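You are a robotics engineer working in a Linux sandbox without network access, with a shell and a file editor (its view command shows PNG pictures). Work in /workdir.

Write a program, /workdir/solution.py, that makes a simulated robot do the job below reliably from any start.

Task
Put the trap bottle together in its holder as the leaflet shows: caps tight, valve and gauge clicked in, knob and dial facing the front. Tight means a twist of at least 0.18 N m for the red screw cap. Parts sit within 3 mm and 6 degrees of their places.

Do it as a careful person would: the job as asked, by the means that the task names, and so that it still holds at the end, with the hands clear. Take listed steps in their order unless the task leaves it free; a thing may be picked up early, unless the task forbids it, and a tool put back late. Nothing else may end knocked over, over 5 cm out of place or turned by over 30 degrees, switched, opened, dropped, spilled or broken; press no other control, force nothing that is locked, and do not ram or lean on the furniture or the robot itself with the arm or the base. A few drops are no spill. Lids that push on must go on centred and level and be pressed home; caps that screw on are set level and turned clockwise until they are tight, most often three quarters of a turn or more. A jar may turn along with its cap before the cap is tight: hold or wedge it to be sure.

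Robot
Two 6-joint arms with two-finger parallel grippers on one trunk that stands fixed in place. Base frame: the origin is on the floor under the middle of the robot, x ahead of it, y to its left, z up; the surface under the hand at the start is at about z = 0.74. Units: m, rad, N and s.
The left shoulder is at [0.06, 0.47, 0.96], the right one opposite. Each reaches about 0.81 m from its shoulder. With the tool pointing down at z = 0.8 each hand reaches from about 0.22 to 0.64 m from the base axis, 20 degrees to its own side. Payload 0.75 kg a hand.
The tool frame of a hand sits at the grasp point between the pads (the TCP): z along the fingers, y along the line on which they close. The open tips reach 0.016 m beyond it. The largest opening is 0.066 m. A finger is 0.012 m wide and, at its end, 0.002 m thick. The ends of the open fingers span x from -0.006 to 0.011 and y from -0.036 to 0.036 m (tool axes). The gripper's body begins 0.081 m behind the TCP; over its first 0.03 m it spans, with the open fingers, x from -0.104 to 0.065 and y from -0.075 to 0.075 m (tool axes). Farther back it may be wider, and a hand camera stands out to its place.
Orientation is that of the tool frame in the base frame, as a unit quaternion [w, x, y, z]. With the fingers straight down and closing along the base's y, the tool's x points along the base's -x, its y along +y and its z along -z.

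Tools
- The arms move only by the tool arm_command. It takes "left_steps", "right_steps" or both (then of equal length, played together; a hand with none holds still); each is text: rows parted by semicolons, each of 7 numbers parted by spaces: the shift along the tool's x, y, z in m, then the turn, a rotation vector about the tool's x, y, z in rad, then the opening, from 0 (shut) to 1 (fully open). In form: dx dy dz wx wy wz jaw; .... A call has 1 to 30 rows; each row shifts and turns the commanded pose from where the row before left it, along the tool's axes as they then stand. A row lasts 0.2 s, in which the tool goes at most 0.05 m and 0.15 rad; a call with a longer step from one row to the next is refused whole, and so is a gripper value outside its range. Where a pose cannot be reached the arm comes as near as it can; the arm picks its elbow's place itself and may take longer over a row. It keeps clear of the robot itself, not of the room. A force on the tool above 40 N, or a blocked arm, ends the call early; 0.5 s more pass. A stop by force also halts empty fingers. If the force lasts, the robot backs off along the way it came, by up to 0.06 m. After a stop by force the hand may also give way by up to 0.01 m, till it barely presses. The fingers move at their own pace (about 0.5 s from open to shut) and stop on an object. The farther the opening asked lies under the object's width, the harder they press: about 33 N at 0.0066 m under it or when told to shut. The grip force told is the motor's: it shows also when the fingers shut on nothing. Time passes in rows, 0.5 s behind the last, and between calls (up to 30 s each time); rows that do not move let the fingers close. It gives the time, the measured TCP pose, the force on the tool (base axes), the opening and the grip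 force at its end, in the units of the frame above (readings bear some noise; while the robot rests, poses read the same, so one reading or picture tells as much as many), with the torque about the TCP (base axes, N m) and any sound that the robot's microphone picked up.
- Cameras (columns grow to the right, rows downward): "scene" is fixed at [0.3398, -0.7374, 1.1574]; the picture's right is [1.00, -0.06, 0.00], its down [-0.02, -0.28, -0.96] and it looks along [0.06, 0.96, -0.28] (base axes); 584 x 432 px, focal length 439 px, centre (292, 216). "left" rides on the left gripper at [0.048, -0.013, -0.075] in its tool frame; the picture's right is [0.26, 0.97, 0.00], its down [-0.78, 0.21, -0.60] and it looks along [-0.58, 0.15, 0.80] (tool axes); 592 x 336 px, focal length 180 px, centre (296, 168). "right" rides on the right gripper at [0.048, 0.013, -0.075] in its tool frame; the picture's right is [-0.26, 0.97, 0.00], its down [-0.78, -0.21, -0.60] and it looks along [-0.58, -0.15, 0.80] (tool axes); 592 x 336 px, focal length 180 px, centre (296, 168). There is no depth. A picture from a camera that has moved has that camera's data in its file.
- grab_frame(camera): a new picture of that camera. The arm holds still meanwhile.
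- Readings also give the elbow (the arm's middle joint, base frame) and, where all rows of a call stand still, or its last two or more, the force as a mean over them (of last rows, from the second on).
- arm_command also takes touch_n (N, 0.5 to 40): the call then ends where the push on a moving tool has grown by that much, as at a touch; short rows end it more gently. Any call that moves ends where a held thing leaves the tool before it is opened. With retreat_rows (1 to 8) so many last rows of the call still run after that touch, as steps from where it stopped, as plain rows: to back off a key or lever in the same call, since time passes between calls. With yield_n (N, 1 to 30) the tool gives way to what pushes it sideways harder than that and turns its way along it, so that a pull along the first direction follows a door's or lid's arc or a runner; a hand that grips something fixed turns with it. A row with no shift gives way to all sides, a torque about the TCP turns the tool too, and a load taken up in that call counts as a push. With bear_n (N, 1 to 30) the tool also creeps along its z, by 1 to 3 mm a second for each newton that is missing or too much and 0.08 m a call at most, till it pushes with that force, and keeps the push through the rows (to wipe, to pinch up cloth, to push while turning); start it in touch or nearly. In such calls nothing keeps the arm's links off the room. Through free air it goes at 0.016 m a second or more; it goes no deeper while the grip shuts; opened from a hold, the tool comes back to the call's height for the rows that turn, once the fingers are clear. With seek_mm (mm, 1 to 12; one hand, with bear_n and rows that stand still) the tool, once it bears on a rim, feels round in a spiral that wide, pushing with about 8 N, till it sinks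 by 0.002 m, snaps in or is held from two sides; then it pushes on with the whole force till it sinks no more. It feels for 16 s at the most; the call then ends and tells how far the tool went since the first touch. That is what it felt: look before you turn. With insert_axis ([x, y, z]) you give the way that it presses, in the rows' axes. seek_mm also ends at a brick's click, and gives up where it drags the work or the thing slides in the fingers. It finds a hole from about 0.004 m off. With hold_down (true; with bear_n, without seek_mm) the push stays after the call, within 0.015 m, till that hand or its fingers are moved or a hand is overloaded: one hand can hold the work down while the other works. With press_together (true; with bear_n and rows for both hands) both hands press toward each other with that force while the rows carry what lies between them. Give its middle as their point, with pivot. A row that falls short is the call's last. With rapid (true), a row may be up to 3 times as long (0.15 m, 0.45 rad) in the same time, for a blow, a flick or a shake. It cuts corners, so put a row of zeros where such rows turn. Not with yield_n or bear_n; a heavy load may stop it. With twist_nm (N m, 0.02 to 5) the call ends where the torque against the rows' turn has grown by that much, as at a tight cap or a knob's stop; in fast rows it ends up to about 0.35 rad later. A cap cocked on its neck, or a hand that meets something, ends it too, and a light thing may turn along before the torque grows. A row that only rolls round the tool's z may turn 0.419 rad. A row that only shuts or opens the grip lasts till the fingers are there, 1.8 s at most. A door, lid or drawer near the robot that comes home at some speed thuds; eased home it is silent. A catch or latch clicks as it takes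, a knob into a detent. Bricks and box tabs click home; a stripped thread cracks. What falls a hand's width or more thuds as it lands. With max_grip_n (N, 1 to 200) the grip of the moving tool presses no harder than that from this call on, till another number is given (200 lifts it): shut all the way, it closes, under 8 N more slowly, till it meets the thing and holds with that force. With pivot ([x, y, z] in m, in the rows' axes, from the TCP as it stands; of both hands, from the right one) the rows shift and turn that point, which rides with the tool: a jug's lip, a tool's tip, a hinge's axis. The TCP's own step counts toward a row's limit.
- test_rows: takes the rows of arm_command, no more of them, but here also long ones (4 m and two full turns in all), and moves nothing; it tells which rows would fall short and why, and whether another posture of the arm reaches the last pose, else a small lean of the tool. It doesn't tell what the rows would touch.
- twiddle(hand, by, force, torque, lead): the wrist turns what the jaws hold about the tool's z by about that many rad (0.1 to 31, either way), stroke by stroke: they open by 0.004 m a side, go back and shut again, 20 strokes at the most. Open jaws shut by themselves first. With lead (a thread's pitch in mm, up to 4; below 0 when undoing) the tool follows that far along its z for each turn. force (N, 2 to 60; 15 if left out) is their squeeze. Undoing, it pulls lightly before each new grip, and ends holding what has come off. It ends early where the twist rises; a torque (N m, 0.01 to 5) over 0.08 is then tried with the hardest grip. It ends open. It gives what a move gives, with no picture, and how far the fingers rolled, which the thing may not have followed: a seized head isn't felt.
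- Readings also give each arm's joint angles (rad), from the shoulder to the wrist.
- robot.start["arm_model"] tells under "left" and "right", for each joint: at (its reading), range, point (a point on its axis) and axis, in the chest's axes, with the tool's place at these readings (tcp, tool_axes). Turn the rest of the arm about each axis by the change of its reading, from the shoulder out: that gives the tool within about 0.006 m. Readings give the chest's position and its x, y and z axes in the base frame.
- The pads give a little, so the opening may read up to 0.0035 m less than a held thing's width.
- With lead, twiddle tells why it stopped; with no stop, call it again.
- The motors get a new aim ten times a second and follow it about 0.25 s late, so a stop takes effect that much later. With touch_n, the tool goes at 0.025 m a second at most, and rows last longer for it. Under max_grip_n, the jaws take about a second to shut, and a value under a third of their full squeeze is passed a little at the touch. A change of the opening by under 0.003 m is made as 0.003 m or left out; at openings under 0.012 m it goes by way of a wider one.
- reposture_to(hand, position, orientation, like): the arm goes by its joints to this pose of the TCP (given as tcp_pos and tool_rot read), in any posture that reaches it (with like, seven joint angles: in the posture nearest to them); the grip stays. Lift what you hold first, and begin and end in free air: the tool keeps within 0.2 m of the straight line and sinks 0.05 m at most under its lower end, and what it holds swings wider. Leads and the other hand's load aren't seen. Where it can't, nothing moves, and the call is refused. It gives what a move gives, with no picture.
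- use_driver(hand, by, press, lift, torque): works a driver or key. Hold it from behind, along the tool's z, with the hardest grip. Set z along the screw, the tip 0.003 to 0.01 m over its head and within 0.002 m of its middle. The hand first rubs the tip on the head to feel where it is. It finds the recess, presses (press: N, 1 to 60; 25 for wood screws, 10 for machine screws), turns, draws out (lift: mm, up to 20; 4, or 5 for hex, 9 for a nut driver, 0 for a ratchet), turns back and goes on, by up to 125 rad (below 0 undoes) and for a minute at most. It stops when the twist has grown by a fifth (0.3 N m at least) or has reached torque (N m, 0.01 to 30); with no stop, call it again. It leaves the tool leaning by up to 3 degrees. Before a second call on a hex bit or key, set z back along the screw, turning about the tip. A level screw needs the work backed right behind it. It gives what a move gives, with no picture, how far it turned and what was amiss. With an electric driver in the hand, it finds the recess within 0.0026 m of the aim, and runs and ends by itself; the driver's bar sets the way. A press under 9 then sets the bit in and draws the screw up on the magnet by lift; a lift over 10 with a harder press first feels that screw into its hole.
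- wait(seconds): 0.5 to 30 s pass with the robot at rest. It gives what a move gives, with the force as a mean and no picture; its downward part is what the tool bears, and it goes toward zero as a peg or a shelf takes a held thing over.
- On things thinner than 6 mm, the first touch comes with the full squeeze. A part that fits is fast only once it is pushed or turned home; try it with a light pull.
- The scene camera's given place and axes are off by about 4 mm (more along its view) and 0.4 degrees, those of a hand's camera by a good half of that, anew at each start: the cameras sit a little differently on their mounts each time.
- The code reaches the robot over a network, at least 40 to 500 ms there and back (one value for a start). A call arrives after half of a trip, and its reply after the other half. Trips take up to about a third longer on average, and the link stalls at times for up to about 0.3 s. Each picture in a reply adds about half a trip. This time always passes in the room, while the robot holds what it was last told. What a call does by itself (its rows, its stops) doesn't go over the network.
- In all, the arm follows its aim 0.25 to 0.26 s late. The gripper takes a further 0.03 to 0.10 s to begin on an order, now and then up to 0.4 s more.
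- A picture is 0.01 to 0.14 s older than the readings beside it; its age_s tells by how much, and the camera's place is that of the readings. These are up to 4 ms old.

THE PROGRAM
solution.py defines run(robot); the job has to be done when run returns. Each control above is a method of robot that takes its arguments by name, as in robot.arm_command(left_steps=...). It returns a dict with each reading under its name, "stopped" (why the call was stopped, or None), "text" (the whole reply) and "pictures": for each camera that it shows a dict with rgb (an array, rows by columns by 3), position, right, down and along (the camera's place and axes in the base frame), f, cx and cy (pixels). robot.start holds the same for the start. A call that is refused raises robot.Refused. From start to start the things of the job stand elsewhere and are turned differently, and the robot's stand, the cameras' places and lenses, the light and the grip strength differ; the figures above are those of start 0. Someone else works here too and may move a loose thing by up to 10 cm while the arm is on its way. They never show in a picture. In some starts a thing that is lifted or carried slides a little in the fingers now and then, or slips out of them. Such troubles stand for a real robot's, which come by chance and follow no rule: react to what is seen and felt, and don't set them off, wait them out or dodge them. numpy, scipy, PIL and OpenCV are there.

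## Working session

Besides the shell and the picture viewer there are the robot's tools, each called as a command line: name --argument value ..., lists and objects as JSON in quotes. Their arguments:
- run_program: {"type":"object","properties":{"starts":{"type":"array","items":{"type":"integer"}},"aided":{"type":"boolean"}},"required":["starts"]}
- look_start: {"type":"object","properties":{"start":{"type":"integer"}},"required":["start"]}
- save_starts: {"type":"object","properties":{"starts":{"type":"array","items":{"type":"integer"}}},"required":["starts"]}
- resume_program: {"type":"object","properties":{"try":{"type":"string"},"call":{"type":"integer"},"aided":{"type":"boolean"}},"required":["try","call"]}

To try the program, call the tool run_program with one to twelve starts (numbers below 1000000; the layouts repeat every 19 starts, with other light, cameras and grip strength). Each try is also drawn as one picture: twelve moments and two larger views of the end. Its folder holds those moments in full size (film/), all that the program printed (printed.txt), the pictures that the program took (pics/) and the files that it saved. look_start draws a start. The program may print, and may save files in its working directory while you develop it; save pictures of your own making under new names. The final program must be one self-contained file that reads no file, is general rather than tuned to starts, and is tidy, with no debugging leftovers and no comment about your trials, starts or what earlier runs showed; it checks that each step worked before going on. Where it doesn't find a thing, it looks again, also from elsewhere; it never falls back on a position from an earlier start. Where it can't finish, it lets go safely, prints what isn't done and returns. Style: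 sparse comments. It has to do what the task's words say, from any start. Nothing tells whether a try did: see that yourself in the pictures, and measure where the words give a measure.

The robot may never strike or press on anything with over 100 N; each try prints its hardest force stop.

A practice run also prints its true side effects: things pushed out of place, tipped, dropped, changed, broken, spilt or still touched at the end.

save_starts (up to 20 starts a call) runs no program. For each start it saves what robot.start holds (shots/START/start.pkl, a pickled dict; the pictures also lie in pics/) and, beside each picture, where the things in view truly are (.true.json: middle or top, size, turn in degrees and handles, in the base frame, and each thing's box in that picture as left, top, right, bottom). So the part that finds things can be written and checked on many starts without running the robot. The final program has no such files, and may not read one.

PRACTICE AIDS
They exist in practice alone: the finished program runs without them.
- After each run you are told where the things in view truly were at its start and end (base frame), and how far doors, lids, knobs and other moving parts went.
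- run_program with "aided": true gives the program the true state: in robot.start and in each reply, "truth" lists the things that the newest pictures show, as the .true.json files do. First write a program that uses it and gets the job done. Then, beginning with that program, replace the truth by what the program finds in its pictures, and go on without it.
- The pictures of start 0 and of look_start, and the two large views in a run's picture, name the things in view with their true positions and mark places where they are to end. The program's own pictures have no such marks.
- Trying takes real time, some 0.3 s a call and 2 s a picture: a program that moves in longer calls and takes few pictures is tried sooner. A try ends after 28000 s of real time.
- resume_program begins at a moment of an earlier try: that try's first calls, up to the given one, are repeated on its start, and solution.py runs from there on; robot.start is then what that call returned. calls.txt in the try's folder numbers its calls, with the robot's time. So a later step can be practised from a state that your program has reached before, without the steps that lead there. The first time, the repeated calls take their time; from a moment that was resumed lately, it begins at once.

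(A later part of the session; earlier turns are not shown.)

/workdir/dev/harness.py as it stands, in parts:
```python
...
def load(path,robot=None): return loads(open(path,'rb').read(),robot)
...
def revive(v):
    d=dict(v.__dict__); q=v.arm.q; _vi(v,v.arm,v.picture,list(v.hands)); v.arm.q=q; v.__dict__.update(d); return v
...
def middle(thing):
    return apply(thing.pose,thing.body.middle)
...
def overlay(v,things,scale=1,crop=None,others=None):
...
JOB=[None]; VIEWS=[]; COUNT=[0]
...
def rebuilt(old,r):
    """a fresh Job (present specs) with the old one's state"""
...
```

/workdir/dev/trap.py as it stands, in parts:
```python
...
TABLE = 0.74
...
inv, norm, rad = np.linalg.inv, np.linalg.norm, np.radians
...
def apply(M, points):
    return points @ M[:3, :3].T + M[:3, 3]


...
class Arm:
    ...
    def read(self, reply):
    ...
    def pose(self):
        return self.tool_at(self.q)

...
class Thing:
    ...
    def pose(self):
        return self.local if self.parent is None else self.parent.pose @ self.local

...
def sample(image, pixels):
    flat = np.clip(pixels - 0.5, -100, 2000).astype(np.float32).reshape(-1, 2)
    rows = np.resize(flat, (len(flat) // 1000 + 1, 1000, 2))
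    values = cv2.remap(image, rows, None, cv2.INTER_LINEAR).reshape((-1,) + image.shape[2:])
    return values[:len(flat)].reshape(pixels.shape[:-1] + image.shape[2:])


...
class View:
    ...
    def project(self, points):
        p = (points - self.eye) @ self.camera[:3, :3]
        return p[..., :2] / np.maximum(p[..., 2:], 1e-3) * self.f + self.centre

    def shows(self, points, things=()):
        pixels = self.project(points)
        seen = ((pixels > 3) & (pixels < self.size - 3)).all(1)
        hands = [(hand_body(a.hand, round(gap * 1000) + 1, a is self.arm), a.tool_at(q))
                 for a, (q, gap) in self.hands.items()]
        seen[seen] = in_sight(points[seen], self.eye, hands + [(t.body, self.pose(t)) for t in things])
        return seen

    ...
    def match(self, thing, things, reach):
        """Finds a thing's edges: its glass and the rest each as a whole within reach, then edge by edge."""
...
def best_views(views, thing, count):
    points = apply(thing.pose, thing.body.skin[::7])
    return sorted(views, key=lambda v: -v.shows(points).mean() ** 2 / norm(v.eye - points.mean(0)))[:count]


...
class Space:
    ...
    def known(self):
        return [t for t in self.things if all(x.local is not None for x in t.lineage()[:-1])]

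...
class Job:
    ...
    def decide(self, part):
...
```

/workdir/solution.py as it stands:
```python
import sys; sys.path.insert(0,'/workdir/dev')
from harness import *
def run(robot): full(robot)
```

```bash
cd /workdir; cp dev/solution_v39.py solution.py; awk '/DONE valve/{f=1} f' runs/048_start200/log.txt | cut -c1-260; echo ------; awk '/DONE valve/{f=1} f' runs/048_start204/log.txt | cut -c1-260
```

```text
   454 687s DONE valve
   454 687s plan [('right', 'lean 40', 'valve', 'tilt 1')]
   459 702s confirm gauge like 0.46 own 0.36 moved [ 0.5 -0.8  0.2  9.   2.2 26.8]
         truth gauge: d[-0.8  0.6 -0. ] yaw -71/-72 tilt 0.1/0
   461 703s confirm gauge like 0.45 own 0.36 moved [-0.2 -0.2  0.1 -1.8 -4.1 14.9]
         truth gauge: d[-0.5  0.9  0.1] yaw -70/-72 tilt 0.4/0
   473 714s hunt gauge [0.27, 0.39, 0.28, 0.23, 0.25, 0.23, 0.2, 0.2, 0.22, 0.23, 0.22] [ -0.   -2.9  -4.8  -0.2  -1.4 -10.9]
   473 714s inspect gauge like 0.39 gap 21.1 [ 0.9 -0.1  5.5]
         truth gauge: d[-2.8  3.7  4.6] yaw -70/-70 tilt 0.3/3
   475 715s inspect gauge like 0.36 gap 21.1 [0. 0. 0.]
         truth gauge: d[-1.2  3.  -1.1] yaw -70/-70 tilt 0.4/3
== stage 475 after gauge, clock 715, real 1304
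   475 715s plan [('right', 'lean 40', 'valve', 'tilt 1')]
      [476 718s] stopped in row 6 (right hand): the held thing left the tool; the commanded pose is now the measured one
   476 718s TROUBLE the right arm was stopped: stopped in row 6 (right hand): the held thing left the tool; the commanded pose is now the measured one
== stage 476 after gauge, clock 718, real 1309
   477 719s DROPPED gauge [ 381.1 -126.5  882.9]
   499 761s find gauge [0.05, 0.04, 0.34, 0.09, 0.09, 0.06, 0.04, 0.05]
   505 805s hunt gauge [0.04, 0.04, -0.01, 0.07, 0.06, 0.05, 0.08, 0.07, 0.07, 0.02, 0.06] [   3.7   -1.5   18.  -135.7  395.6  -87.3]
   505 805s find gauge [0.34, 0.05, 0.03, 0.17, 0.09, 0.06, 0.04, 0.08]
         truth gauge: d[-1.5  1.1 -3.5] yaw 28/32 tilt 88.5/90
== stage 505 after gauge, clock 805, real 1482
   505 805s TROUBLE no way to bring the gauge to its place
== stage 505 after gauge, clock 805, real 1482
   507 837s TROUBLE no way to bring the gauge to its place
== stage 507 after gauge, clock 837, real 1519
   509 839s TROUBLE no way to bring the gauge to its place
== stage 509 after gauge, clock 839, real 1522
   511 841s TROUBLE no way to bring the gauge to its place
== stage 511 after gauge, clock 841, real 1525
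   513 843s TROUBLE no way to bring the gauge to its place
== stage 513 after gauge, clock 843, real 1528
   515 845s TROUBLE no way to bring the gauge to its place
== stage 515 after gauge, clock 845, real 1530
   517 846s TROUBLE no way to bring the gauge to its place
== stage 517 after gauge, clock 846, real 1533
   519 848s TROUBLE no way to bring the gauge to its place
== stage 519 after gauge, clock 848, real 1536
   521 850s TROUBLE no way to bring the gauge to its place
== stage 521 after gauge, clock 850, real 1539
Traceback (most recent call last):
  File "/workdir/dev/harness.py", line 119, in full
    try: job.install(p); note('DONE',p.name); say('done',p.name,job.robot.n-n)
         ~~~~~~~~~~~^^^
  File "/workdir/dev/trap.py", line 1823, in install
    raise Failed(troubles[-1] if troubles else "the %s does not get home" % part.name)
trap.Failed: no way to bring the gauge to its place
   521 850s GAVE UP gauge Failed('no way to bring the gauge to its place')
------
   458 865s DONE valve
   458 865s plan [('right', 'lean 50', 'valve', 'tilt 0')]
   462 878s confirm gauge like 0.44 own 0.28 moved [-0.1  0.3  0.2  3.7  6.3 19.1]
         truth gauge: d[-2.8  3.7  0.4] yaw -68/-71 tilt 0.7/0
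   464 881s confirm gauge like 0.45 own 0.35 moved [ -0.8   0.1  -0.   -1.8   8.1 -11.6]
         truth gauge: d[-2.2  3.8  0.4] yaw -68/-71 tilt 0.3/0
   472 891s inspect gauge like 0.36 gap 21.1 [0. 0. 0.]
         truth gauge: d[-2.3  1.6  0.1] yaw -68/-70 tilt 0.7/0
== stage 472 after gauge, clock 891, real 1602
   472 891s plan [('right', 'lean 50', 'valve', 'tilt 0')]
   474 896s hunt gauge [0.21, 0.31, 0.21, 0.23, 0.27, 0.29, 0.2, 0.19, 0.15, 0.27, 0.18] [ 0.2  0.  -5.4 -0.2 -0.8  2.6]
   474 896s inspect gauge like 0.31 gap 21.1 [4.1 0.2 3.4]
         truth gauge: d[-6.2  3.4  1.8] yaw -90/-91 tilt 1.6/6
== stage 475 after gauge, clock 898, real 1615
   475 898s plan [('right', 'lean 50', 'valve', 'tilt 0')]
   477 899s inspect gauge like 0.27 gap 21.1 [0. 0. 0.]
         truth gauge: d[-5.2  3.1  0.4] yaw -91/-92 tilt 0.3/6
   483 908s locate gauge [[0.42, 338.07], [0.42, 218.97]] change [ 0.3  0.3  0.4 53.3  7.3 16.2] off [-0.1  2.1 18.4 50.1  8.1  3. ]
         truth gauge: d[-4.7  3.3  0.4] yaw -91/-92 tilt 3.2/7 | valve: d[-3.8  5.  -0.4] yaw -92/-92 tilt 0.3/0
   488 914s locate gauge [[0.43, 337.93], [0.41, 219.69]] change [  0.   -1.4   0.1 -37.4  -6.1   1.3] off [  0.1   0.8  16.9 -39.5  -8.2 -14.3]
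         truth gauge: d[-4.7  3.3 -0.3] yaw -92/-93 tilt 1.9/10 | valve: d[-3.8  4.7 -0.6] yaw -92/-92 tilt 0.4/0
   492 921s lower gauge settled 0.3 to 5.0 [-0.6  2.1 11.6] [ 0.4 -0.9  5.9]
   498 925s locate gauge [[0.41, 338.11], [0.41, 219.58]] change [ 0.5  2.2  0.  34.4  8.5 -3.2] off [  0.5   3.4  18.6  27.6   9.3 -14. ]
         truth gauge: d[-4.7  3.  -0.5] yaw -92/-93 tilt 2.4/8 | valve: d[-4.2  5.  -0.6] yaw -91/-92 tilt 0.7/1
   501 928s locate gauge [[0.4, 337.06], [0.44, 218.61]] change [ -1.4  -1.8  -0.1 -50.1   0.9 -26.1] off [ -1.3   0.   16.2 -52.7   4.5 -41.5]
         truth gauge: d[-3.1  3.5  0. ] yaw -93/-93 tilt 2.3/9 | valve: d[-4.4  4.9 -0.6] yaw -91/-92 tilt 0.8/1
   505 933s locate gauge [[0.44, 318.28], [0.46, 209.97]] change [-0.3  1.1  0.2 17.4  2.8 -2. ] off [ -0.7   3.7  18.   15.5   2.3 -14.4]
         truth gauge: d[-3.5  3.7 -0.2] yaw -92/-91 tilt 1.8/7 | valve: d[-4.4  5.1 -0.7] yaw -91/-92 tilt 0.9/1
   515 946s lower gauge settled 0.6 to 5.0 [ 2.2 -0.6 11.1] [-1.7 -3.2  6.2]
   519 948s locate gauge [[0.48, 299.02], [0.45, 209.56]] change [  0.2  -1.4   0.2 -46.9  -0.1  -5.3] off [ -0.3   1.1  17.3 -53.2  -1.9 -21.1]
         truth gauge: d[-3.4  3.9  0.1] yaw -92/-91 tilt 2.1/8 | valve: d[-4.2  4.  -0.7] yaw -91/-92 tilt 1.0/1
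   521 953s lower gauge settled 0.5 to 5.0 [-1.9  1.5 11.9] [0.  0.4 5.1]
   525 955s locate gauge [[0.5, 289.57], [0.45, 213.65]] change [   0.4   -3.4   -0.1 -102.9    7.    25.5] off [   0.9   -1.6   16.  -102.7    5.2   13.3]
         truth gauge: d[-3.1  4.3 -0.2] yaw -91/-91 tilt 5.1/5 | valve: d[-4.2  4.4 -0.5] yaw -92/-92 tilt 1.0/1
   529 960s locate gauge [[0.49, 289.59], [0.48, 205.7]] change [-0.  -0.4 -0.   1.3 -3.6 -0.8] off [ 0.8  0.7 17.5  2.8 -4.8 -8.3]
         truth gauge: d[-2.9  4.3  0.4] yaw -92/-92 tilt 1.1/2 | valve: d[-4.1  4.2 -0.5] yaw -92/-92 tilt 0.9/1
   533 967s lower gauge settled 0.4 to 5.0 [0.9 0.3 9.1] [2.2 1.9 3.6]
   534 968s lower gauge settled 0.4 to -1.0 [0.7 0.1 1.9] [2.4 2.8 3.8]
   535 970s press 6 sunk 0.3 [0.8 0.4 1.6] [5.6 6.7 7.4]
   536 971s press 11 sunk 0.3 [-0.5 -0.5  1.6] [-1.6 -1.3  8.8]
   537 972s press 16 sunk 0.7 [-0.4 -0.3  1.3] [-0.5 -0.2 13.3]
   538 974s press 20 sunk 0.8 [-0.4 -0.4  1.2] [ 1.4  2.3 19.5]
      [539 976s]  heard: snap
   539 976s press 24 sunk 1.5 [-0.4 -0.3  0.4] [ 2.4  1.9 21.7]
   540 977s straighten [1.6 0.9 1. ] [0.3 0.  2.3]
   541 978s straightened [0.9 0.1 1.1] [ 7.8  8.3 -1. ]
   546 983s locate gauge [[0.41, 250.63], [0.53, 242.76]] change [-0.4 -0.  -0.  -0.8 15.8 -9.4] off [ -0.4  -0.    1.   -0.7  15.8 -19.2]
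         truth gauge: d[-3.5  5.4  0.9] yaw -92/-92 tilt 0.5/0 | valve: d[-4.3  4.6 -0.5] yaw -91/-92 tilt 0.4/0
== stage 546 after gauge, clock 983, real 1829
   546 983s DONE gauge
   546 983s pinch 25 0.0
   550 994s locate bottle [[0.37, 338.84]] change [ 0.6  0.7  0.  -0.   0.  -5.9] off [  0.6   1.1   0.   -0.   -0.  -47.4]
         truth bottle: d[-5.   5.3  0.8] yaw -92/-93 tilt 0.1/0
   552 996s locate bottle [[0.28, 425.65]] change [-0.   0.1  0.  -0.   0.   3.6] off [  0.6   1.2   0.   -0.   -0.  -43.8]
         truth bottle: d[-4.9  5.6  1. ] yaw -92/-93 tilt 0.1/0
   560 1008s pinched off 0.2 gap 23.8 [-0.2 -0.4  0. ] [ 1.  -1.1 -1.6]
   563 1011s locate bottle [[0.29, 398.16]] change [-0.4  0.5  0.  -0.  -0.   6.1] off [ 0.2  1.7  0.  -0.  -0.   6.1]
         truth bottle: d[-4.5  5.3  1. ] yaw -89/-90 tilt 0.1/0
== stage 563 after square, clock 1011, real 1870
```

View /workdir/runs/048_start200/film.png

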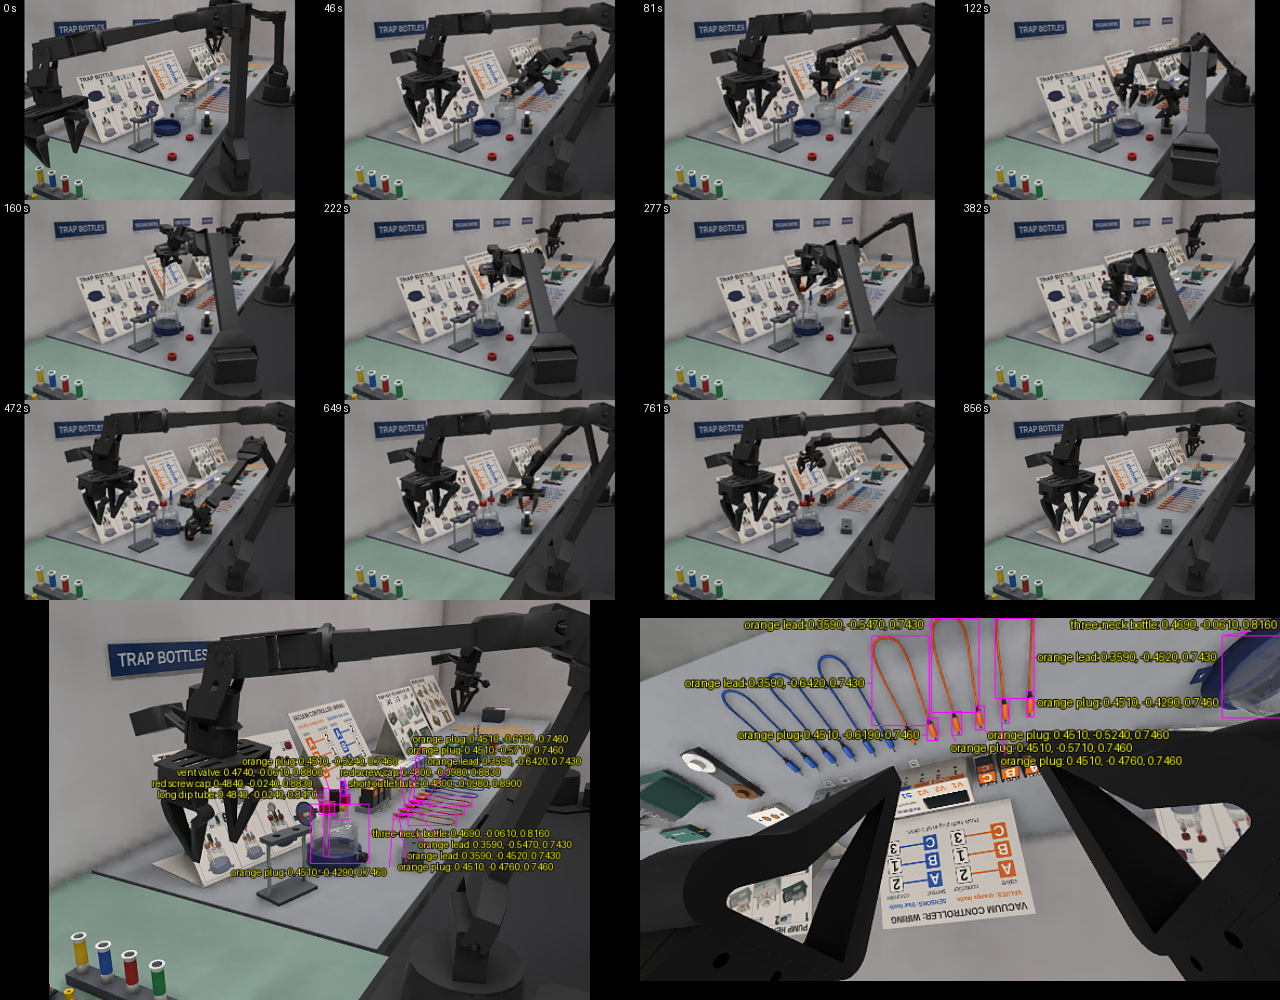

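```bash
cd /workdir; ls runs/048_start200/*.pkl | tail -22 | xargs -n1 basename | tr '\n' ' '; cat > dev/t50.py <<'E'
from harness import *
job,views,part=load('/workdir/runs/048_start200/search_505.pkl')
g=job.gauge
print(g.pose.round(3).tolist(), job.holder.pose[:3,3]*1e3)
T=[t for v in views for t in v.truth or [] if 'gauge' in t['name']]
print(T[-1])
for v in views: revive(v)
near=best_views(views,g,4)
ims=[overlay(v,[g],2,(g.pose[:3,3],110),job.space.known()) for v in near]
cv2.imwrite('/workdir/v/g3.png',np.hstack(ims)[...,::-1][:,:1760])
E
cd dev; python t50.py
```

```text
stage_308.pkl stage_322.pkl stage_350.pkl stage_38.pkl stage_416.pkl stage_429.pkl stage_454.pkl stage_475.pkl stage_476.pkl stage_49.pkl stage_505.pkl stage_507.pkl stage_509.pkl stage_511.pkl stage_513.pkl stage_515.pkl stage_517.pkl stage_519.pkl stage_521.pkl stage_78.pkl stage_93.pkl survey_38.pkl [[-0.056, 0.839, -0.541, 0.661], [-0.068, 0.537, 0.841, -0.371], [0.996, 0.084, 0.027, 0.747], [0.0, 0.0, 0.0, 1.0]] [480.1 -59.4 740.1]
{'name': 'vacuum gauge', 'centre': [0.65, -0.353, 0.751], 'size': [0.048, 0.022, 0.068], 'yaw': 32.0, 'tilt': 90, 'foot_top_z': [0.74, 0.762]}
```

View /workdir/v/g3.png

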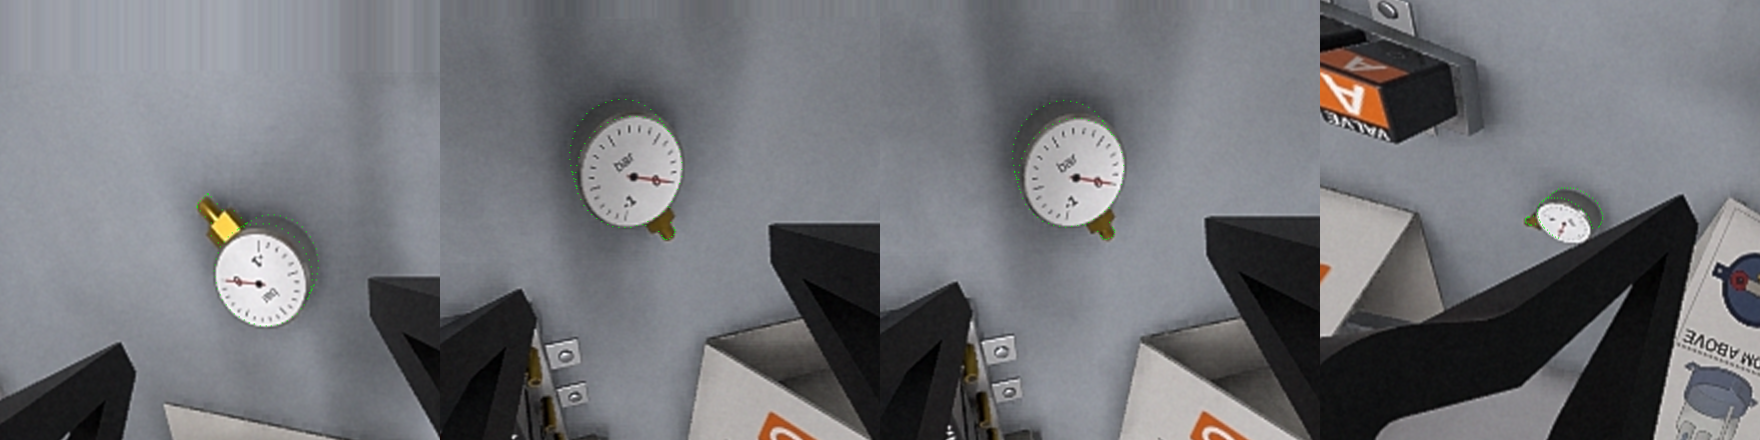

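```bash
cd /workdir; cat > dev/t51.py <<'E'
import glob,re,os
import numpy as np
for f in sorted(glob.glob('/workdir/runs/0[2-4]*_start*/log.txt')):
    L=open(f).read().split('\n')
    if any('let fall' in l for l in L): continue
    ev=[]
    for l in L:
        m=re.match(r'\s+(\d+) (\d+)s inspect (.*?) like (\S+) gap (\S+) \[(.*)\]',l)
        if m:
            v=np.array(m.group(6).split(),float)
            if np.linalg.norm(v)>3: ev.append('%ss %s slid %.0f'%(m.group(2),m.group(3),np.linalg.norm(v)))
        m=re.match(r'\s+(\d+) (\d+)s (DROPPED .*)',l)
        if m: ev.append('%ss %s'%(m.group(2),m.group(3)))
        m=re.match(r'\s+(\d+) (\d+)s (GAVE UP .{0,70})',l)
        if m: ev.append('%ss %s'%(m.group(2),m.group(3)))
    if ev: print(f.split('/')[-2],' | '.join(ev)[:330])
E
python dev/t51.py; ls runs/*/log.txt | wc -l
```

```text
028_start57 139s bottle slid 10 | 306s gauge slid 4
028_start58 127s DROPPED bottle [471.6 -15.4 813.6] | 172s bottle slid 27 | 174s DROPPED bottle [477.8 -75.4 744.2]
028_start59 231s valve slid 3
028_start60 289s gauge slid 3
028_start62 139s DROPPED bottle [ 503.9 -153.7  771.4]
028_start67 265s gauge slid 27
029_start76 129s bottle slid 9 | 176s GAVE UP long tube AttributeError("Can't get local object 'arm_drop.<locals>.tr
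029_start78 142s GAVE UP long tube AttributeError("Can't get local object 'arm_drop.<locals>.tr
029_start79 167s GAVE UP long tube AttributeError("Can't get local object 'arm_drop.<locals>.tr
029_start80 221s GAVE UP long tube AttributeError("Can't get local object 'arm_drop.<locals>.tr
029_start82 209s GAVE UP long tube AttributeError("Can't get local object 'arm_drop.<locals>.tr
029_start84 109s bottle slid 6 | 156s GAVE UP long tube AttributeError("Can't get local object 'arm_drop.<locals>.tr
029_start86 258s GAVE UP long tube AttributeError("Can't get local object 'arm_drop.<locals>.tr
029_start87 152s GAVE UP long tube AttributeError("Can't get local object 'arm_drop.<locals>.tr
029_start90 141s GAVE UP long tube AttributeError("Can't get local object 'arm_drop.<locals>.tr
029_start94 218s GAVE UP long tube AttributeError("Can't get local object 'arm_drop.<locals>.tr
032_start114 171s bottle slid 6
032_start115 214s bottle slid 14
032_start116 760s valve slid 4 | 814s DROPPED gauge [ 355.3 -156.   800.5] | 1238s GAVE UP gauge Failed('the gauge is nowhere to be seen')
032_start122 115s bottle slid 6
032_start123 1176s GAVE UP gauge Failed('the block is nowhere to be seen')
036_start126 795s gauge slid 10
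036_start138 145s bottle slid 15
036_start144 723s gauge slid 3
036_start145 344s left cap slid 4
042_start151 94s DROPPED bottle [ 561.7 -107.8  803.5] | 156s bottle slid 7 | 212s long tube slid 7
042_start155 94s bottle slid 13 | 110s bottle slid 8 | 127s bottle slid 9 | 142s bottle slid 10 | 162s bottle slid 8 | 183s bottle slid 8 | 199s bottle slid 8 | 216s bottle slid 9 | 240s bottle slid 7
042_start160 668s DROPPED valve [ 344.3 -143.3  799.5]
043_start154 774s gauge slid 5
046_start173 102s DROPPED bottle [ 591.6 -151.8  805.4] | 290s short tube slid 7
046_start178 726s valve slid 19
046_start188 145s bottle slid 3
048_start200 714s gauge slid 6 | 719s DROPPED gauge [ 381.1 -126.5  882.9] | 850s GAVE UP gauge Failed('no way to bring the gauge to its place')
048_start204 896s gauge slid 5
048_start208 720s gauge slid 5
87
```

```bash
cd /workdir; awk '/DONE valve/{f=1} f' runs/048_start208/log.txt | cut -c1-220; grep -n "gauge" runs/032_start116/log.txt | cut -c1-200 | head -24
```

```text
   422 699s DONE valve
   422 699s plan [('left', 'lean 50', 'valve', 'tilt 2')]
   426 709s confirm gauge like 0.38 own 0.29 moved [-0.7 -0.1  0.  -0.1  1.  22.9]
         truth gauge: d[1.1 3.4 0.2] yaw -107/-111 tilt 0.7/0
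   428 710s confirm gauge like 0.40 own 0.33 moved [0.1 0.2 0.  0.5 0.6 8.8]
         truth gauge: d[0.9 3.3 0.2] yaw -107/-111 tilt 0.6/0
   437 720s hunt gauge [0.29, 0.28, 0.29, 0.14, 0.18, 0.14, 0.1, 0.19, 0.31, 0.38, 0.12] [ -0.9   4.6   0.2   1.7 -11.   -2. ]
   437 720s inspect gauge like 0.38 gap 21.2 [-3.1  0.8  3.4]
         truth gauge: d[-0.7  0.9 -0.7] yaw -107/-107 tilt 1.7/1
   438 720s inspect gauge like 0.37 gap 21.2 [0. 0. 0.]
         truth gauge: d[-0.7  0.9 -0.4] yaw -107/-107 tilt 1.7/1
== stage 438 after gauge, clock 720, real 1323
   438 720s plan [('left', 'lean 50', 'valve', 'tilt 2')]
   440 724s inspect gauge like 0.34 gap 21.2 [0. 0. 0.]
         truth gauge: d[ 0.2  2.5 -1.6] yaw -93/-93 tilt 1.9/2
   448 737s locate gauge [[0.48, 287.95], [0.56, 177.09]] change [-0.3 -2.9  1.6  7.5 15.  13.6] off [ 0.5 -3.8 20.1  9.2 12.9 14.8]
         truth gauge: d[-0.1  5.5  0.2] yaw -93/-93 tilt 2.2/2 | valve: d[-0.8  4.8 -0.1] yaw -94/-94 tilt 1.8/2
   453 741s locate gauge [[0.47, 288.35], [0.66, 188.16]] change [ 0.3 -0.4 -0.2 -1.2 -5.2  6.4] off [ 1.3 -0.7 17.3 -1.9 -7.   9.7]
         truth gauge: d[ 0.4  5.1 -0.3] yaw -94/-94 tilt 1.8/2 | valve: d[-0.7  4.9  0. ] yaw -94/-94 tilt 1.7/2
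   456 742s locate gauge [[0.46, 288.25], [0.65, 188.73]] change [ 0.2 -0.   0.1  3.3  2.2  5.7] off [ 1.6 -0.8 17.1  1.2  4.2  4. ]
         truth gauge: d[0.1 5.1 0.4] yaw -94/-95 tilt 1.5/2 | valve: d[-0.7  5.1 -0. ] yaw -94/-94 tilt 1.6/2
   460 747s lower gauge settled 0.5 to 5.0 [ 0.3 -0.8  6.1] [ 1.1 -1.2  1.1]
   461 748s lower gauge settled 0.5 to -1.0 [ 0.8 -1.4  1.8] [0.9 1.4 2.5]
   462 750s press 6 sunk 0.3 [ 1.3 -1.8  1.5] [ 2.2 -1.1 10.4]
   463 751s press 11 sunk 0.5 [ 0.8 -1.3  1.3] [ 0.5  0.7 14.3]
   464 752s press 16 sunk 0.8 [ 0.8 -1.4  1.1] [-1.   0.  17.6]
      [465 754s]  heard: snap
   465 754s press 20 sunk 1.9 [ 0.3 -1.7 -0. ] [ 2.1 -2.1 20.8]
   466 755s straighten [0.7 0.  0.9] [-2.4  2.5  2.4]
   471 759s straightened [-1.  -1.3  1.1] [-2.8 -0.4  0.8]
   476 763s locate gauge [[0.42, 244.2], [0.6, 311.17]] change [  0.4   0.1  -1.2  -8.4  11.5 -14.6] off [  0.4   0.1  -0.2  -8.4  11.5 -15.3]
         truth gauge: d[0.4 5.4 0.4] yaw -95/-95 tilt 0.6/1 | valve: d[-0.3  5.9  0.2] yaw -94/-94 tilt 0.3/1
== stage 476 after gauge, clock 763, real 1436
   476 763s DONE gauge
   476 763s pinch 23 0.0
   481 780s locate bottle [[0.4, 304.7]] change [-0.5 -0.  -0.   0.   0.   4.5] off [  0.3   0.2   0.   -0.   -0.  -38.5]
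         truth bottle: d[-0.8  5.6  0.4] yaw -92/-93 tilt 0.1/0
   483 782s locate bottle [[0.32, 419.67]] change [-0.4  0.  -0.  -0.  -0.   1.4] off [ -0.1   0.3   0.   -0.   -0.  -37.1]
         truth bottle: d[-0.5  5.6  0.4] yaw -92/-93 tilt 0.1/0
   488 788s pinched off 0.4 gap 23.8 [ 0.7 -0.6  0.7] [ 0.2 -0.1 -0.2]
   491 791s locate bottle [[0.34, 397.99]] change [ -0.3   0.8  -0.   -0.    0.  -10.6] off [ -0.3   1.1   0.   -0.    0.  -10.6]
         truth bottle: d[-0.2  5.3  0.6] yaw -91/-91 tilt 0.1/0
== stage 491 after square, clock 791, real 1479
7:         truth stand: d[ 3.4  6.9 -0.1] yaw -84/-85 tilt 0.0/0 | block: d[ 5.5  5.2 -0. ] yaw -86/-87 tilt 0.0/0 | bottle: d[6.8 7.3 0. ] yaw 170/170 tilt 0.0/0 | long tube: d[3.  7.9 0.3] yaw -84/-
228:   490 804s confirm gauge like 0.55 own 0.40 moved [-0.2  0.5  0.2  0.7  7.2 13.9]
229:         truth gauge: d[5.6 5.  0.4] yaw -84/-87 tilt 0.7/0
230:   492 806s confirm gauge like 0.58 own 0.46 moved [-0.4  0.4  0.1 -7.3  0.8 -9.4]
231:         truth gauge: d[6.1 4.5 0.5] yaw -84/-87 tilt 0.8/0
234:== stage 497 after gauge, clock 813, real 1645
236:   498 814s DROPPED gauge [ 355.3 -156.   800.5]
237:   520 861s find gauge [0.05, 0.02, 0.03, 0.09, 0.05, 0.07, 0.03, 0.02]
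238:   558 956s hunt gauge [0.02, 0.04, 0.04, 0.05, 0.04, 0.04, 0.04, 0.03, 0.03, 0.03, 0.04] [   3.2    0.4   -4.  -362.5 -182.6   44.8]
239:   558 956s find gauge [0.05, 0.03, 0.03, 0.1, 0.05, 0.09, 0.05, 0.02]
240:   594 1048s find gauge [0.05, 0.05, 0.02, 0.1, 0.06, 0.09, 0.03, 0.03]
241:         truth gauge true [0.357, -0.262, 0.011]
242:   594 1048s TROUBLE the gauge is nowhere to be seen
243:== stage 594 after gauge, clock 1048, real 2044
244:   636 1147s hunt gauge [0.0, 0.02, 0.03, 0.02, 0.02, 0.04, 0.02, 0.02, 0.02, 0.03, 0.02] [   2.3    0.1   -4.8 -365.9 -152.2   32.3]
245:   636 1147s find gauge [0.05, 0.03, 0.05, 0.09, 0.06, 0.11, 0.04, 0.02]
246:   672 1238s find gauge [0.04, 0.05, 0.03, 0.11, 0.1, 0.06, 0.02, 0.01]
247:         truth gauge true [0.357, -0.262, 0.011]
248:   672 1238s TROUBLE the gauge is nowhere to be seen
249:== stage 672 after gauge, clock 1238, real 2368
256:trap.Failed: the gauge is nowhere to be seen
257:   672 1238s GAVE UP gauge Failed('the gauge is nowhere to be seen')
```

```bash
cd /workdir; cat > dev/t52.py <<'E'
from harness import *
import glob,re
# true pose of the gauge in the tool's frame, over all pictures while it is held
for run in sys.argv[1:]:
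    print(run)
    fs=sorted(glob.glob('/workdir/runs/%s/inspect_*.pkl'%run)+glob.glob('/workdir/runs/%s/confirm_*.pkl'%run)+glob.glob('/workdir/runs/%s/measure_*.pkl'%run),key=lambda f:int(f.split('_')[-1][:-4]))
    for f in fs:
        try: job,views,part=load(f)
        except Exception as e: print('x',e); break
        if part[0].name!='gauge': continue
        g=part[0]; arm=g.parent if isinstance(g.parent,Arm) else views[0].arm
        t=[t for v in views for t in v.truth or [] if 'gauge' in t['name']]
        if not t: continue
        t=t[0]
        print('  ',f.split('/')[-1],'held' if isinstance(g.parent,Arm) else '    ','true in tool',apply(inv(arm.pose),np.array(t['centre']))*1e3,'est',apply(inv(arm.pose),middle(g))*1e3,'tilt',t['tilt'],'gap %.1f'%(arm.gap*1e3),arm.reply[arm.hand+'_finger_force'])
E
cd dev; python t52.py 048_start200 048_start204 048_start208 046_start173 046_start174 046_start175
```

```text
048_start200
   confirm_459.pkl      true in tool [  8.1   8.5 104.1] est [  7.5   9.  104.7] tilt 0 gap 40.8 0.0
   confirm_461.pkl      true in tool [ 1.7  3.2 48.5] est [ 0.8  3.4 49.1] tilt 0 gap 40.8 0.2
   inspect_474.pkl held true in tool [11.6 -1.7 13.6] est [ 5.2 -0.3 13. ] tilt 3 gap 21.1 33.1
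   inspect_475.pkl held true in tool [ 6.9 -0.4 10. ] est [ 5.2 -0.3 13. ] tilt 3 gap 21.1 33.1
048_start204
   confirm_462.pkl      true in tool [ 4.3  1.5 95.8] est [ 1.1  2.8 99. ] tilt 0 gap 40.2 0.0
   confirm_464.pkl      true in tool [ 7.2 -2.  44.7] est [ 4.2 -1.3 47.8] tilt 0 gap 40.2 0.0
   inspect_472.pkl held true in tool [ 7.3 -1.6  5.4] est [ 5.7 -0.1  7.2] tilt 0 gap 21.1 32.9
   inspect_475.pkl held true in tool [13.4 -6.1  9.2] est [ 9.8  0.1 10.6] tilt 6 gap 21.1 32.9
   inspect_477.pkl held true in tool [12.  -5.2  8.6] est [ 9.8  0.1 10.6] tilt 6 gap 21.1 33.0
   measure_483.pkl held true in tool [11.9 -4.8  8.6] est [ 9.5  0.  10.7] tilt 7 gap 21.1 33.0
   measure_488.pkl held true in tool [11.  -4.9  8.4] est [ 9.3 -0.  11.1] tilt 10 gap 21.1 33.4
   measure_498.pkl held true in tool [11.2 -4.9  8.1] est [ 9.7 -0.1 10.6] tilt 8 gap 21.1 33.2
   measure_501.pkl held true in tool [11.4 -4.4  8.5] est [ 9.3 -1.1 11.2] tilt 9 gap 21.1 33.2
   measure_505.pkl held true in tool [11.8 -5.   7.9] est [ 9.6 -1.5 10.8] tilt 7 gap 21.1 32.9
   measure_519.pkl held true in tool [11.7 -5.1  8.1] est [ 9.2 -1.6 11.1] tilt 8 gap 21.1 33.1
   measure_525.pkl held true in tool [11.3 -4.8  8.5] est [ 8.7 -1.7 11.9] tilt 5 gap 21.1 33.1
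   measure_529.pkl held true in tool [11.9 -4.7  9.4] est [ 8.6 -1.7 12. ] tilt 2 gap 21.1 33.1
   measure_546.pkl      true in tool [13.1 -7.4 66.1] est [ 8.7 -3.8 69.1] tilt 0 gap 40.2 0.0
048_start208
   confirm_426.pkl      true in tool [  5.9   2.  100.6] est [ 8.1  1.9 97.7] tilt 0 gap 40.8 0.1
   confirm_428.pkl      true in tool [ 4.6 -0.4 51.9] est [ 6.6 -0.5 49.1] tilt 0 gap 40.8 0.1
   inspect_437.pkl held true in tool [ 4.4  2.2 12.1] est [ 5.3  1.3 12. ] tilt 1 gap 21.2 33.1
   inspect_438.pkl held true in tool [ 4.6  2.2 12.2] est [ 5.3  1.3 12. ] tilt 1 gap 21.2 33.1
   inspect_440.pkl held true in tool [ 2.5  1.3 13. ] est [ 5.3  1.3 12. ] tilt 2 gap 21.2 33.1
   measure_448.pkl held true in tool [ 2.8  1.9 13.1] est [6.  1.5 8.6] tilt 2 gap 21.2 33.0
   measure_453.pkl held true in tool [ 2.9  1.4 12.2] est [6.3 1.5 8.5] tilt 2 gap 21.2 32.7
   measure_456.pkl held true in tool [ 3.4  1.8 12.7] est [6.2 1.4 8.5] tilt 2 gap 21.2 33.3
   measure_476.pkl      true in tool [-4.4 -4.4 75.4] est [-1.1 -4.4 71. ] tilt 1 gap 40.0 0.1
046_start173
   confirm_489.pkl      true in tool [11.2 14.1 95.2] est [ 8.2  8.5 99.4] tilt 0 gap 38.4 0.0
   confirm_491.pkl      true in tool [ 8.1 10.4 42.7] est [ 5.2  5.  47. ] tilt 0 gap 38.4 0.1
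   inspect_500.pkl held true in tool [9.2 7.4 2.3] est [ 7.5 -0.1  5.9] tilt 0 gap 21.2 32.9
   inspect_502.pkl held true in tool [11.2  5.  -1.6] est [ 7.5 -0.1  5.9] tilt 1 gap 21.2 33.1
   measure_507.pkl held true in tool [10.4  5.  -1.4] est [6.  0.3 5.3] tilt 0 gap 21.2 32.8
   measure_521.pkl held true in tool [10.5  4.9 -0.9] est [5.9 0.5 5.5] tilt 1 gap 21.2 33.5
   measure_526.pkl held true in tool [10.5  4.9 -1.7] est [6.  0.6 5.4] tilt 1 gap 21.2 32.6
   measure_544.pkl      true in tool [12.   4.5 53.3] est [ 7.7 -0.2 59.8] tilt 0 gap 40.0 0.0
046_start174
   confirm_446.pkl      true in tool [  1.8  -6.2 100.6] est [  1.4  -8.5 100.7] tilt 0 gap 40.1 0.2
   confirm_448.pkl      true in tool [ 5.8  5.2 49.5] est [ 5.3  3.3 49.5] tilt 0 gap 40.1 0.1
   inspect_455.pkl held true in tool [6.2 1.5 8.5] est [ 6.3 -0.   7.5] tilt 1 gap 21.1 29.1
   inspect_457.pkl held true in tool [5.8 1.2 9.4] est [ 6.3 -0.   7.5] tilt 1 gap 21.1 28.8
   measure_464.pkl held true in tool [5.6 1.6 9.1] est [ 5.2 -0.5  8.9] tilt 0 gap 21.1 28.9
   measure_487.pkl      true in tool [ 7.1 -2.4 64.6] est [ 7.4 -4.3 64.3] tilt 0 gap 40.1 0.1
   confirm_491.pkl      true in tool [-5.  -5.3 91.5] est [-5.7 -4.3 90.9] tilt 0 gap 39.4 0.0
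   confirm_493.pkl      true in tool [ 6.  -2.4 47.1] est [ 5.8 -1.3 46.6] tilt 0 gap 39.4 0.1
   measure_512.pkl      true in tool [ 0.3 -3.5 64.6] est [ 0.5 -1.9 64. ] tilt 1 gap 40.1 0.1
046_start175
   confirm_435.pkl      true in tool [10.  -2.5 96.2] est [ 9.8 -1.2 96.1] tilt 0 gap 40.6 0.3
   confirm_437.pkl      true in tool [ 8.2 -1.1 48.7] est [ 8.   0.5 48.5] tilt 0 gap 40.6 0.0
   inspect_445.pkl held true in tool [ 7.2 -1.3  9.1] est [5.7 0.1 9.9] tilt 1 gap 21.2 29.2
   inspect_447.pkl held true in tool [ 7.  -1.9  9.7] est [5.7 0.1 9.9] tilt 1 gap 21.2 28.5
   measure_453.pkl held true in tool [ 6.8 -1.7  8.9] est [6.2 0.3 9.7] tilt 1 gap 21.2 29.1
   measure_469.pkl      true in tool [ 7.4 -0.6 64.1] est [ 5.9  0.9 65.2] tilt 0 gap 40.1 0.0
```

```bash
cd /workdir; cat > dev/t53.py <<'E'
from harness import *
old=load('/workdir/runs/048_start200/stage_505.pkl')
class R: n=0; clock=0
job=rebuilt(old,R()); JOB[0]=job
g=job.gauge; sp=job.space
print('gauge rel holder',(middle(g)-job.holder.pose[:3,3])*1e3)
room=sp.room
for k in [None]+list(range(2,len(room))):
    sp.room=[s for i,s in enumerate(room) if i!=k]
    t=time.time()
    try: m=job.decide(g); print(k,'ok',m.arm.hand,time.time()-t)
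    except Failed as e: print(k,e,time.time()-t)
E
cd dev; python t53.py
```

```text
gauge rel holder [ 168.4 -292.5    7.4]
None no way to bring the gauge to its place 0.31608057022094727
   0 0s plan [('right', 'lean 90', None, 'tilt 90'), ('right', 'lean 45', 'valve', 'tilt 1')]
2 ok right 0.5815925598144531
3 no way to bring the gauge to its place 0.28819894790649414
4 no way to bring the gauge to its place 0.28708457946777344
5 no way to bring the gauge to its place 0.28174448013305664
```

```bash
cd /workdir; cat > dev/t54.py <<'E'
from harness import *
# top-down mosaics of the bench (relative to the holder) with the room model drawn in
job,views,part=load('/workdir/runs/048_start200/search_505.pkl')
j2,v2,_=load('/workdir/runs/048_start200/survey_38.pkl')
hx,hy=job.holder.pose[:2,3]
X,Y=np.meshgrid(np.arange(0.42,-0.32,-0.001),np.arange(0.72,-0.72,-0.001),indexing='ij')
P=np.stack([X+hx,Y+hy,0*X+TABLE],-1)
stack=[]
for v in views+v2:
    px=v.project(P); im=sample(v.picture['rgb'].astype(np.float32),px)
    c=P[::8,::8]; seen=v.shows(c.reshape(-1,3)).reshape(c.shape[:2]).astype(np.float32)
    seen=cv2.resize(cv2.erode(seen,None),P.shape[1::-1])>0.9
    d=norm(P-v.eye,axis=2)
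    stack.append((np.where(seen,d,9),im))
D=np.array([s[0] for s in stack]); k=D.argmin(0)
out=np.zeros(P.shape,np.uint8)
for i,(d,im) in enumerate(stack): out[k==i]=im[k==i]
out[D.min(0)>8]=0
for x in np.arange(-0.3,0.41,0.1):
    r=int((0.42-x)*1000); out[r,::4]=(0,255,0); cv2.putText(out,'%.1f'%x,(2,r),0,0.4,(0,255,0))
for y in np.arange(-0.7,0.71,0.1):
    c=int((0.72-y)*1000); out[::4,c]=(0,255,0); cv2.putText(out,'%.1f'%y,(c,12),0,0.4,(0,255,0))
cv2.imwrite('/workdir/v/top.png',out[...,::-1])
E
cd dev; python t54.py
```

```text
(no output)
```

View /workdir/v/top.png

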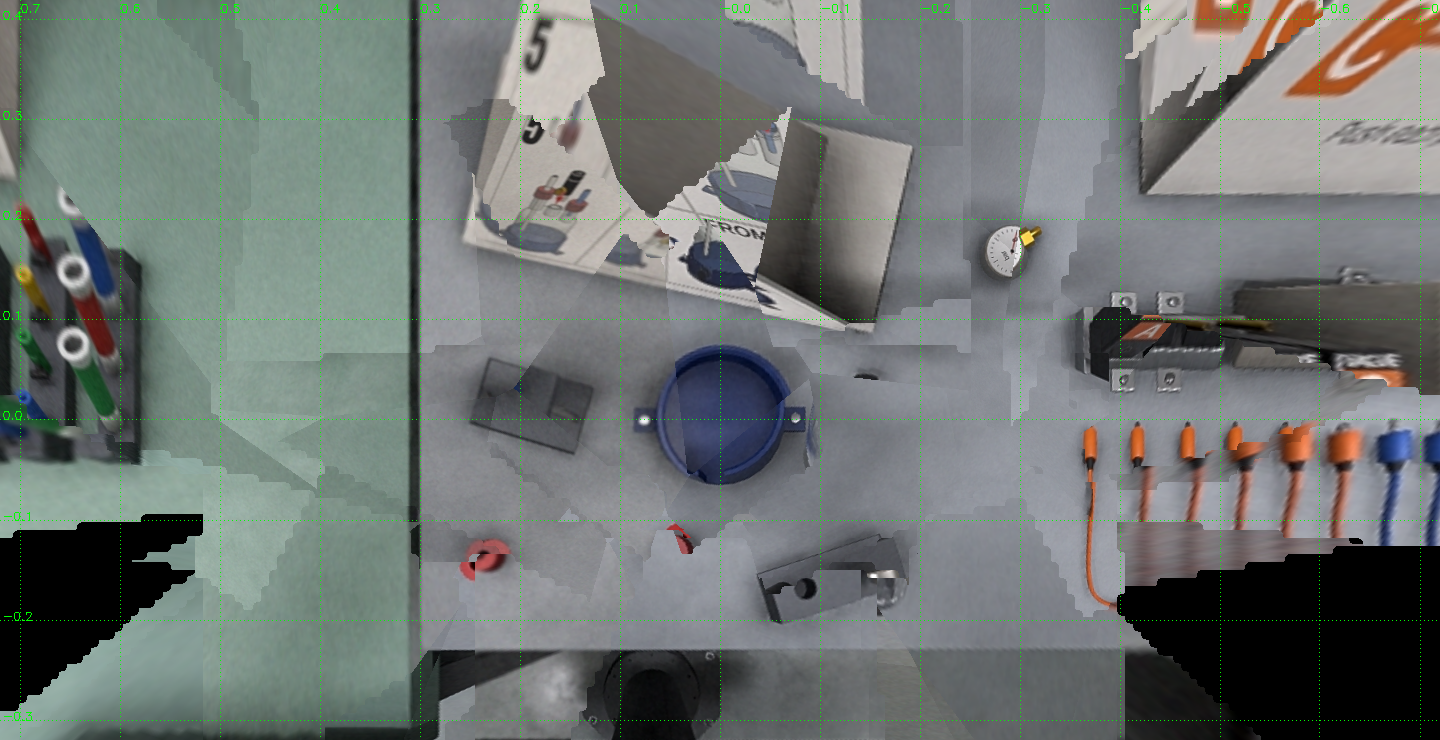

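```bash
cd /workdir; cat > dev/t55.py <<'E'
from harness import *
import glob
def mosaic(f):
    job,views,_=load(f)
    hx,hy=job.holder.pose[:2,3]
    X,Y=np.meshgrid(np.arange(0.36,-0.26,-0.002),np.arange(0.5,-0.5,-0.002),indexing='ij')
    P=np.stack([X+hx,Y+hy,0*X+TABLE],-1)
    stack=[]
    for v in views:
        px=v.project(P); im=sample(v.picture['rgb'].astype(np.float32),px)
        c=P[::4,::4]; seen=v.shows(c.reshape(-1,3)).reshape(c.shape[:2]).astype(np.float32)
        seen=cv2.resize(cv2.erode(seen,None),P.shape[1::-1])>0.9
        stack.append(np.where(seen[...,None],im,np.nan))
    out=np.nan_to_num(np.nanmedian(stack,0)).astype(np.uint8).copy()
    for x in np.arange(-0.2,0.31,0.1): out[int((0.36-x)*500),::4]=(0,255,0)
    for y in np.arange(-0.4,0.41,0.1): out[::4,int((0.5-y)*500)]=(0,255,0)
    cv2.putText(out,f.split('/')[-2]+' %.3f %.3f'%(hx,hy),(4,300),0,0.5,(255,255,0))
    return out
fs=sorted(glob.glob('/workdir/runs/046*/survey_*.pkl'))
ims=[mosaic(f) for f in fs[:12]]
cv2.imwrite('/workdir/v/tops.png',np.vstack([np.hstack(ims[k:k+3]) for k in range(0,12,3)])[...,::-1])
E
cd dev; python t55.py 2>&1 | grep -v Warn | tail -3
```

```text
  out=np.nan_to_num(np.nanmedian(stack,0)).astype(np.uint8).copy()
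```

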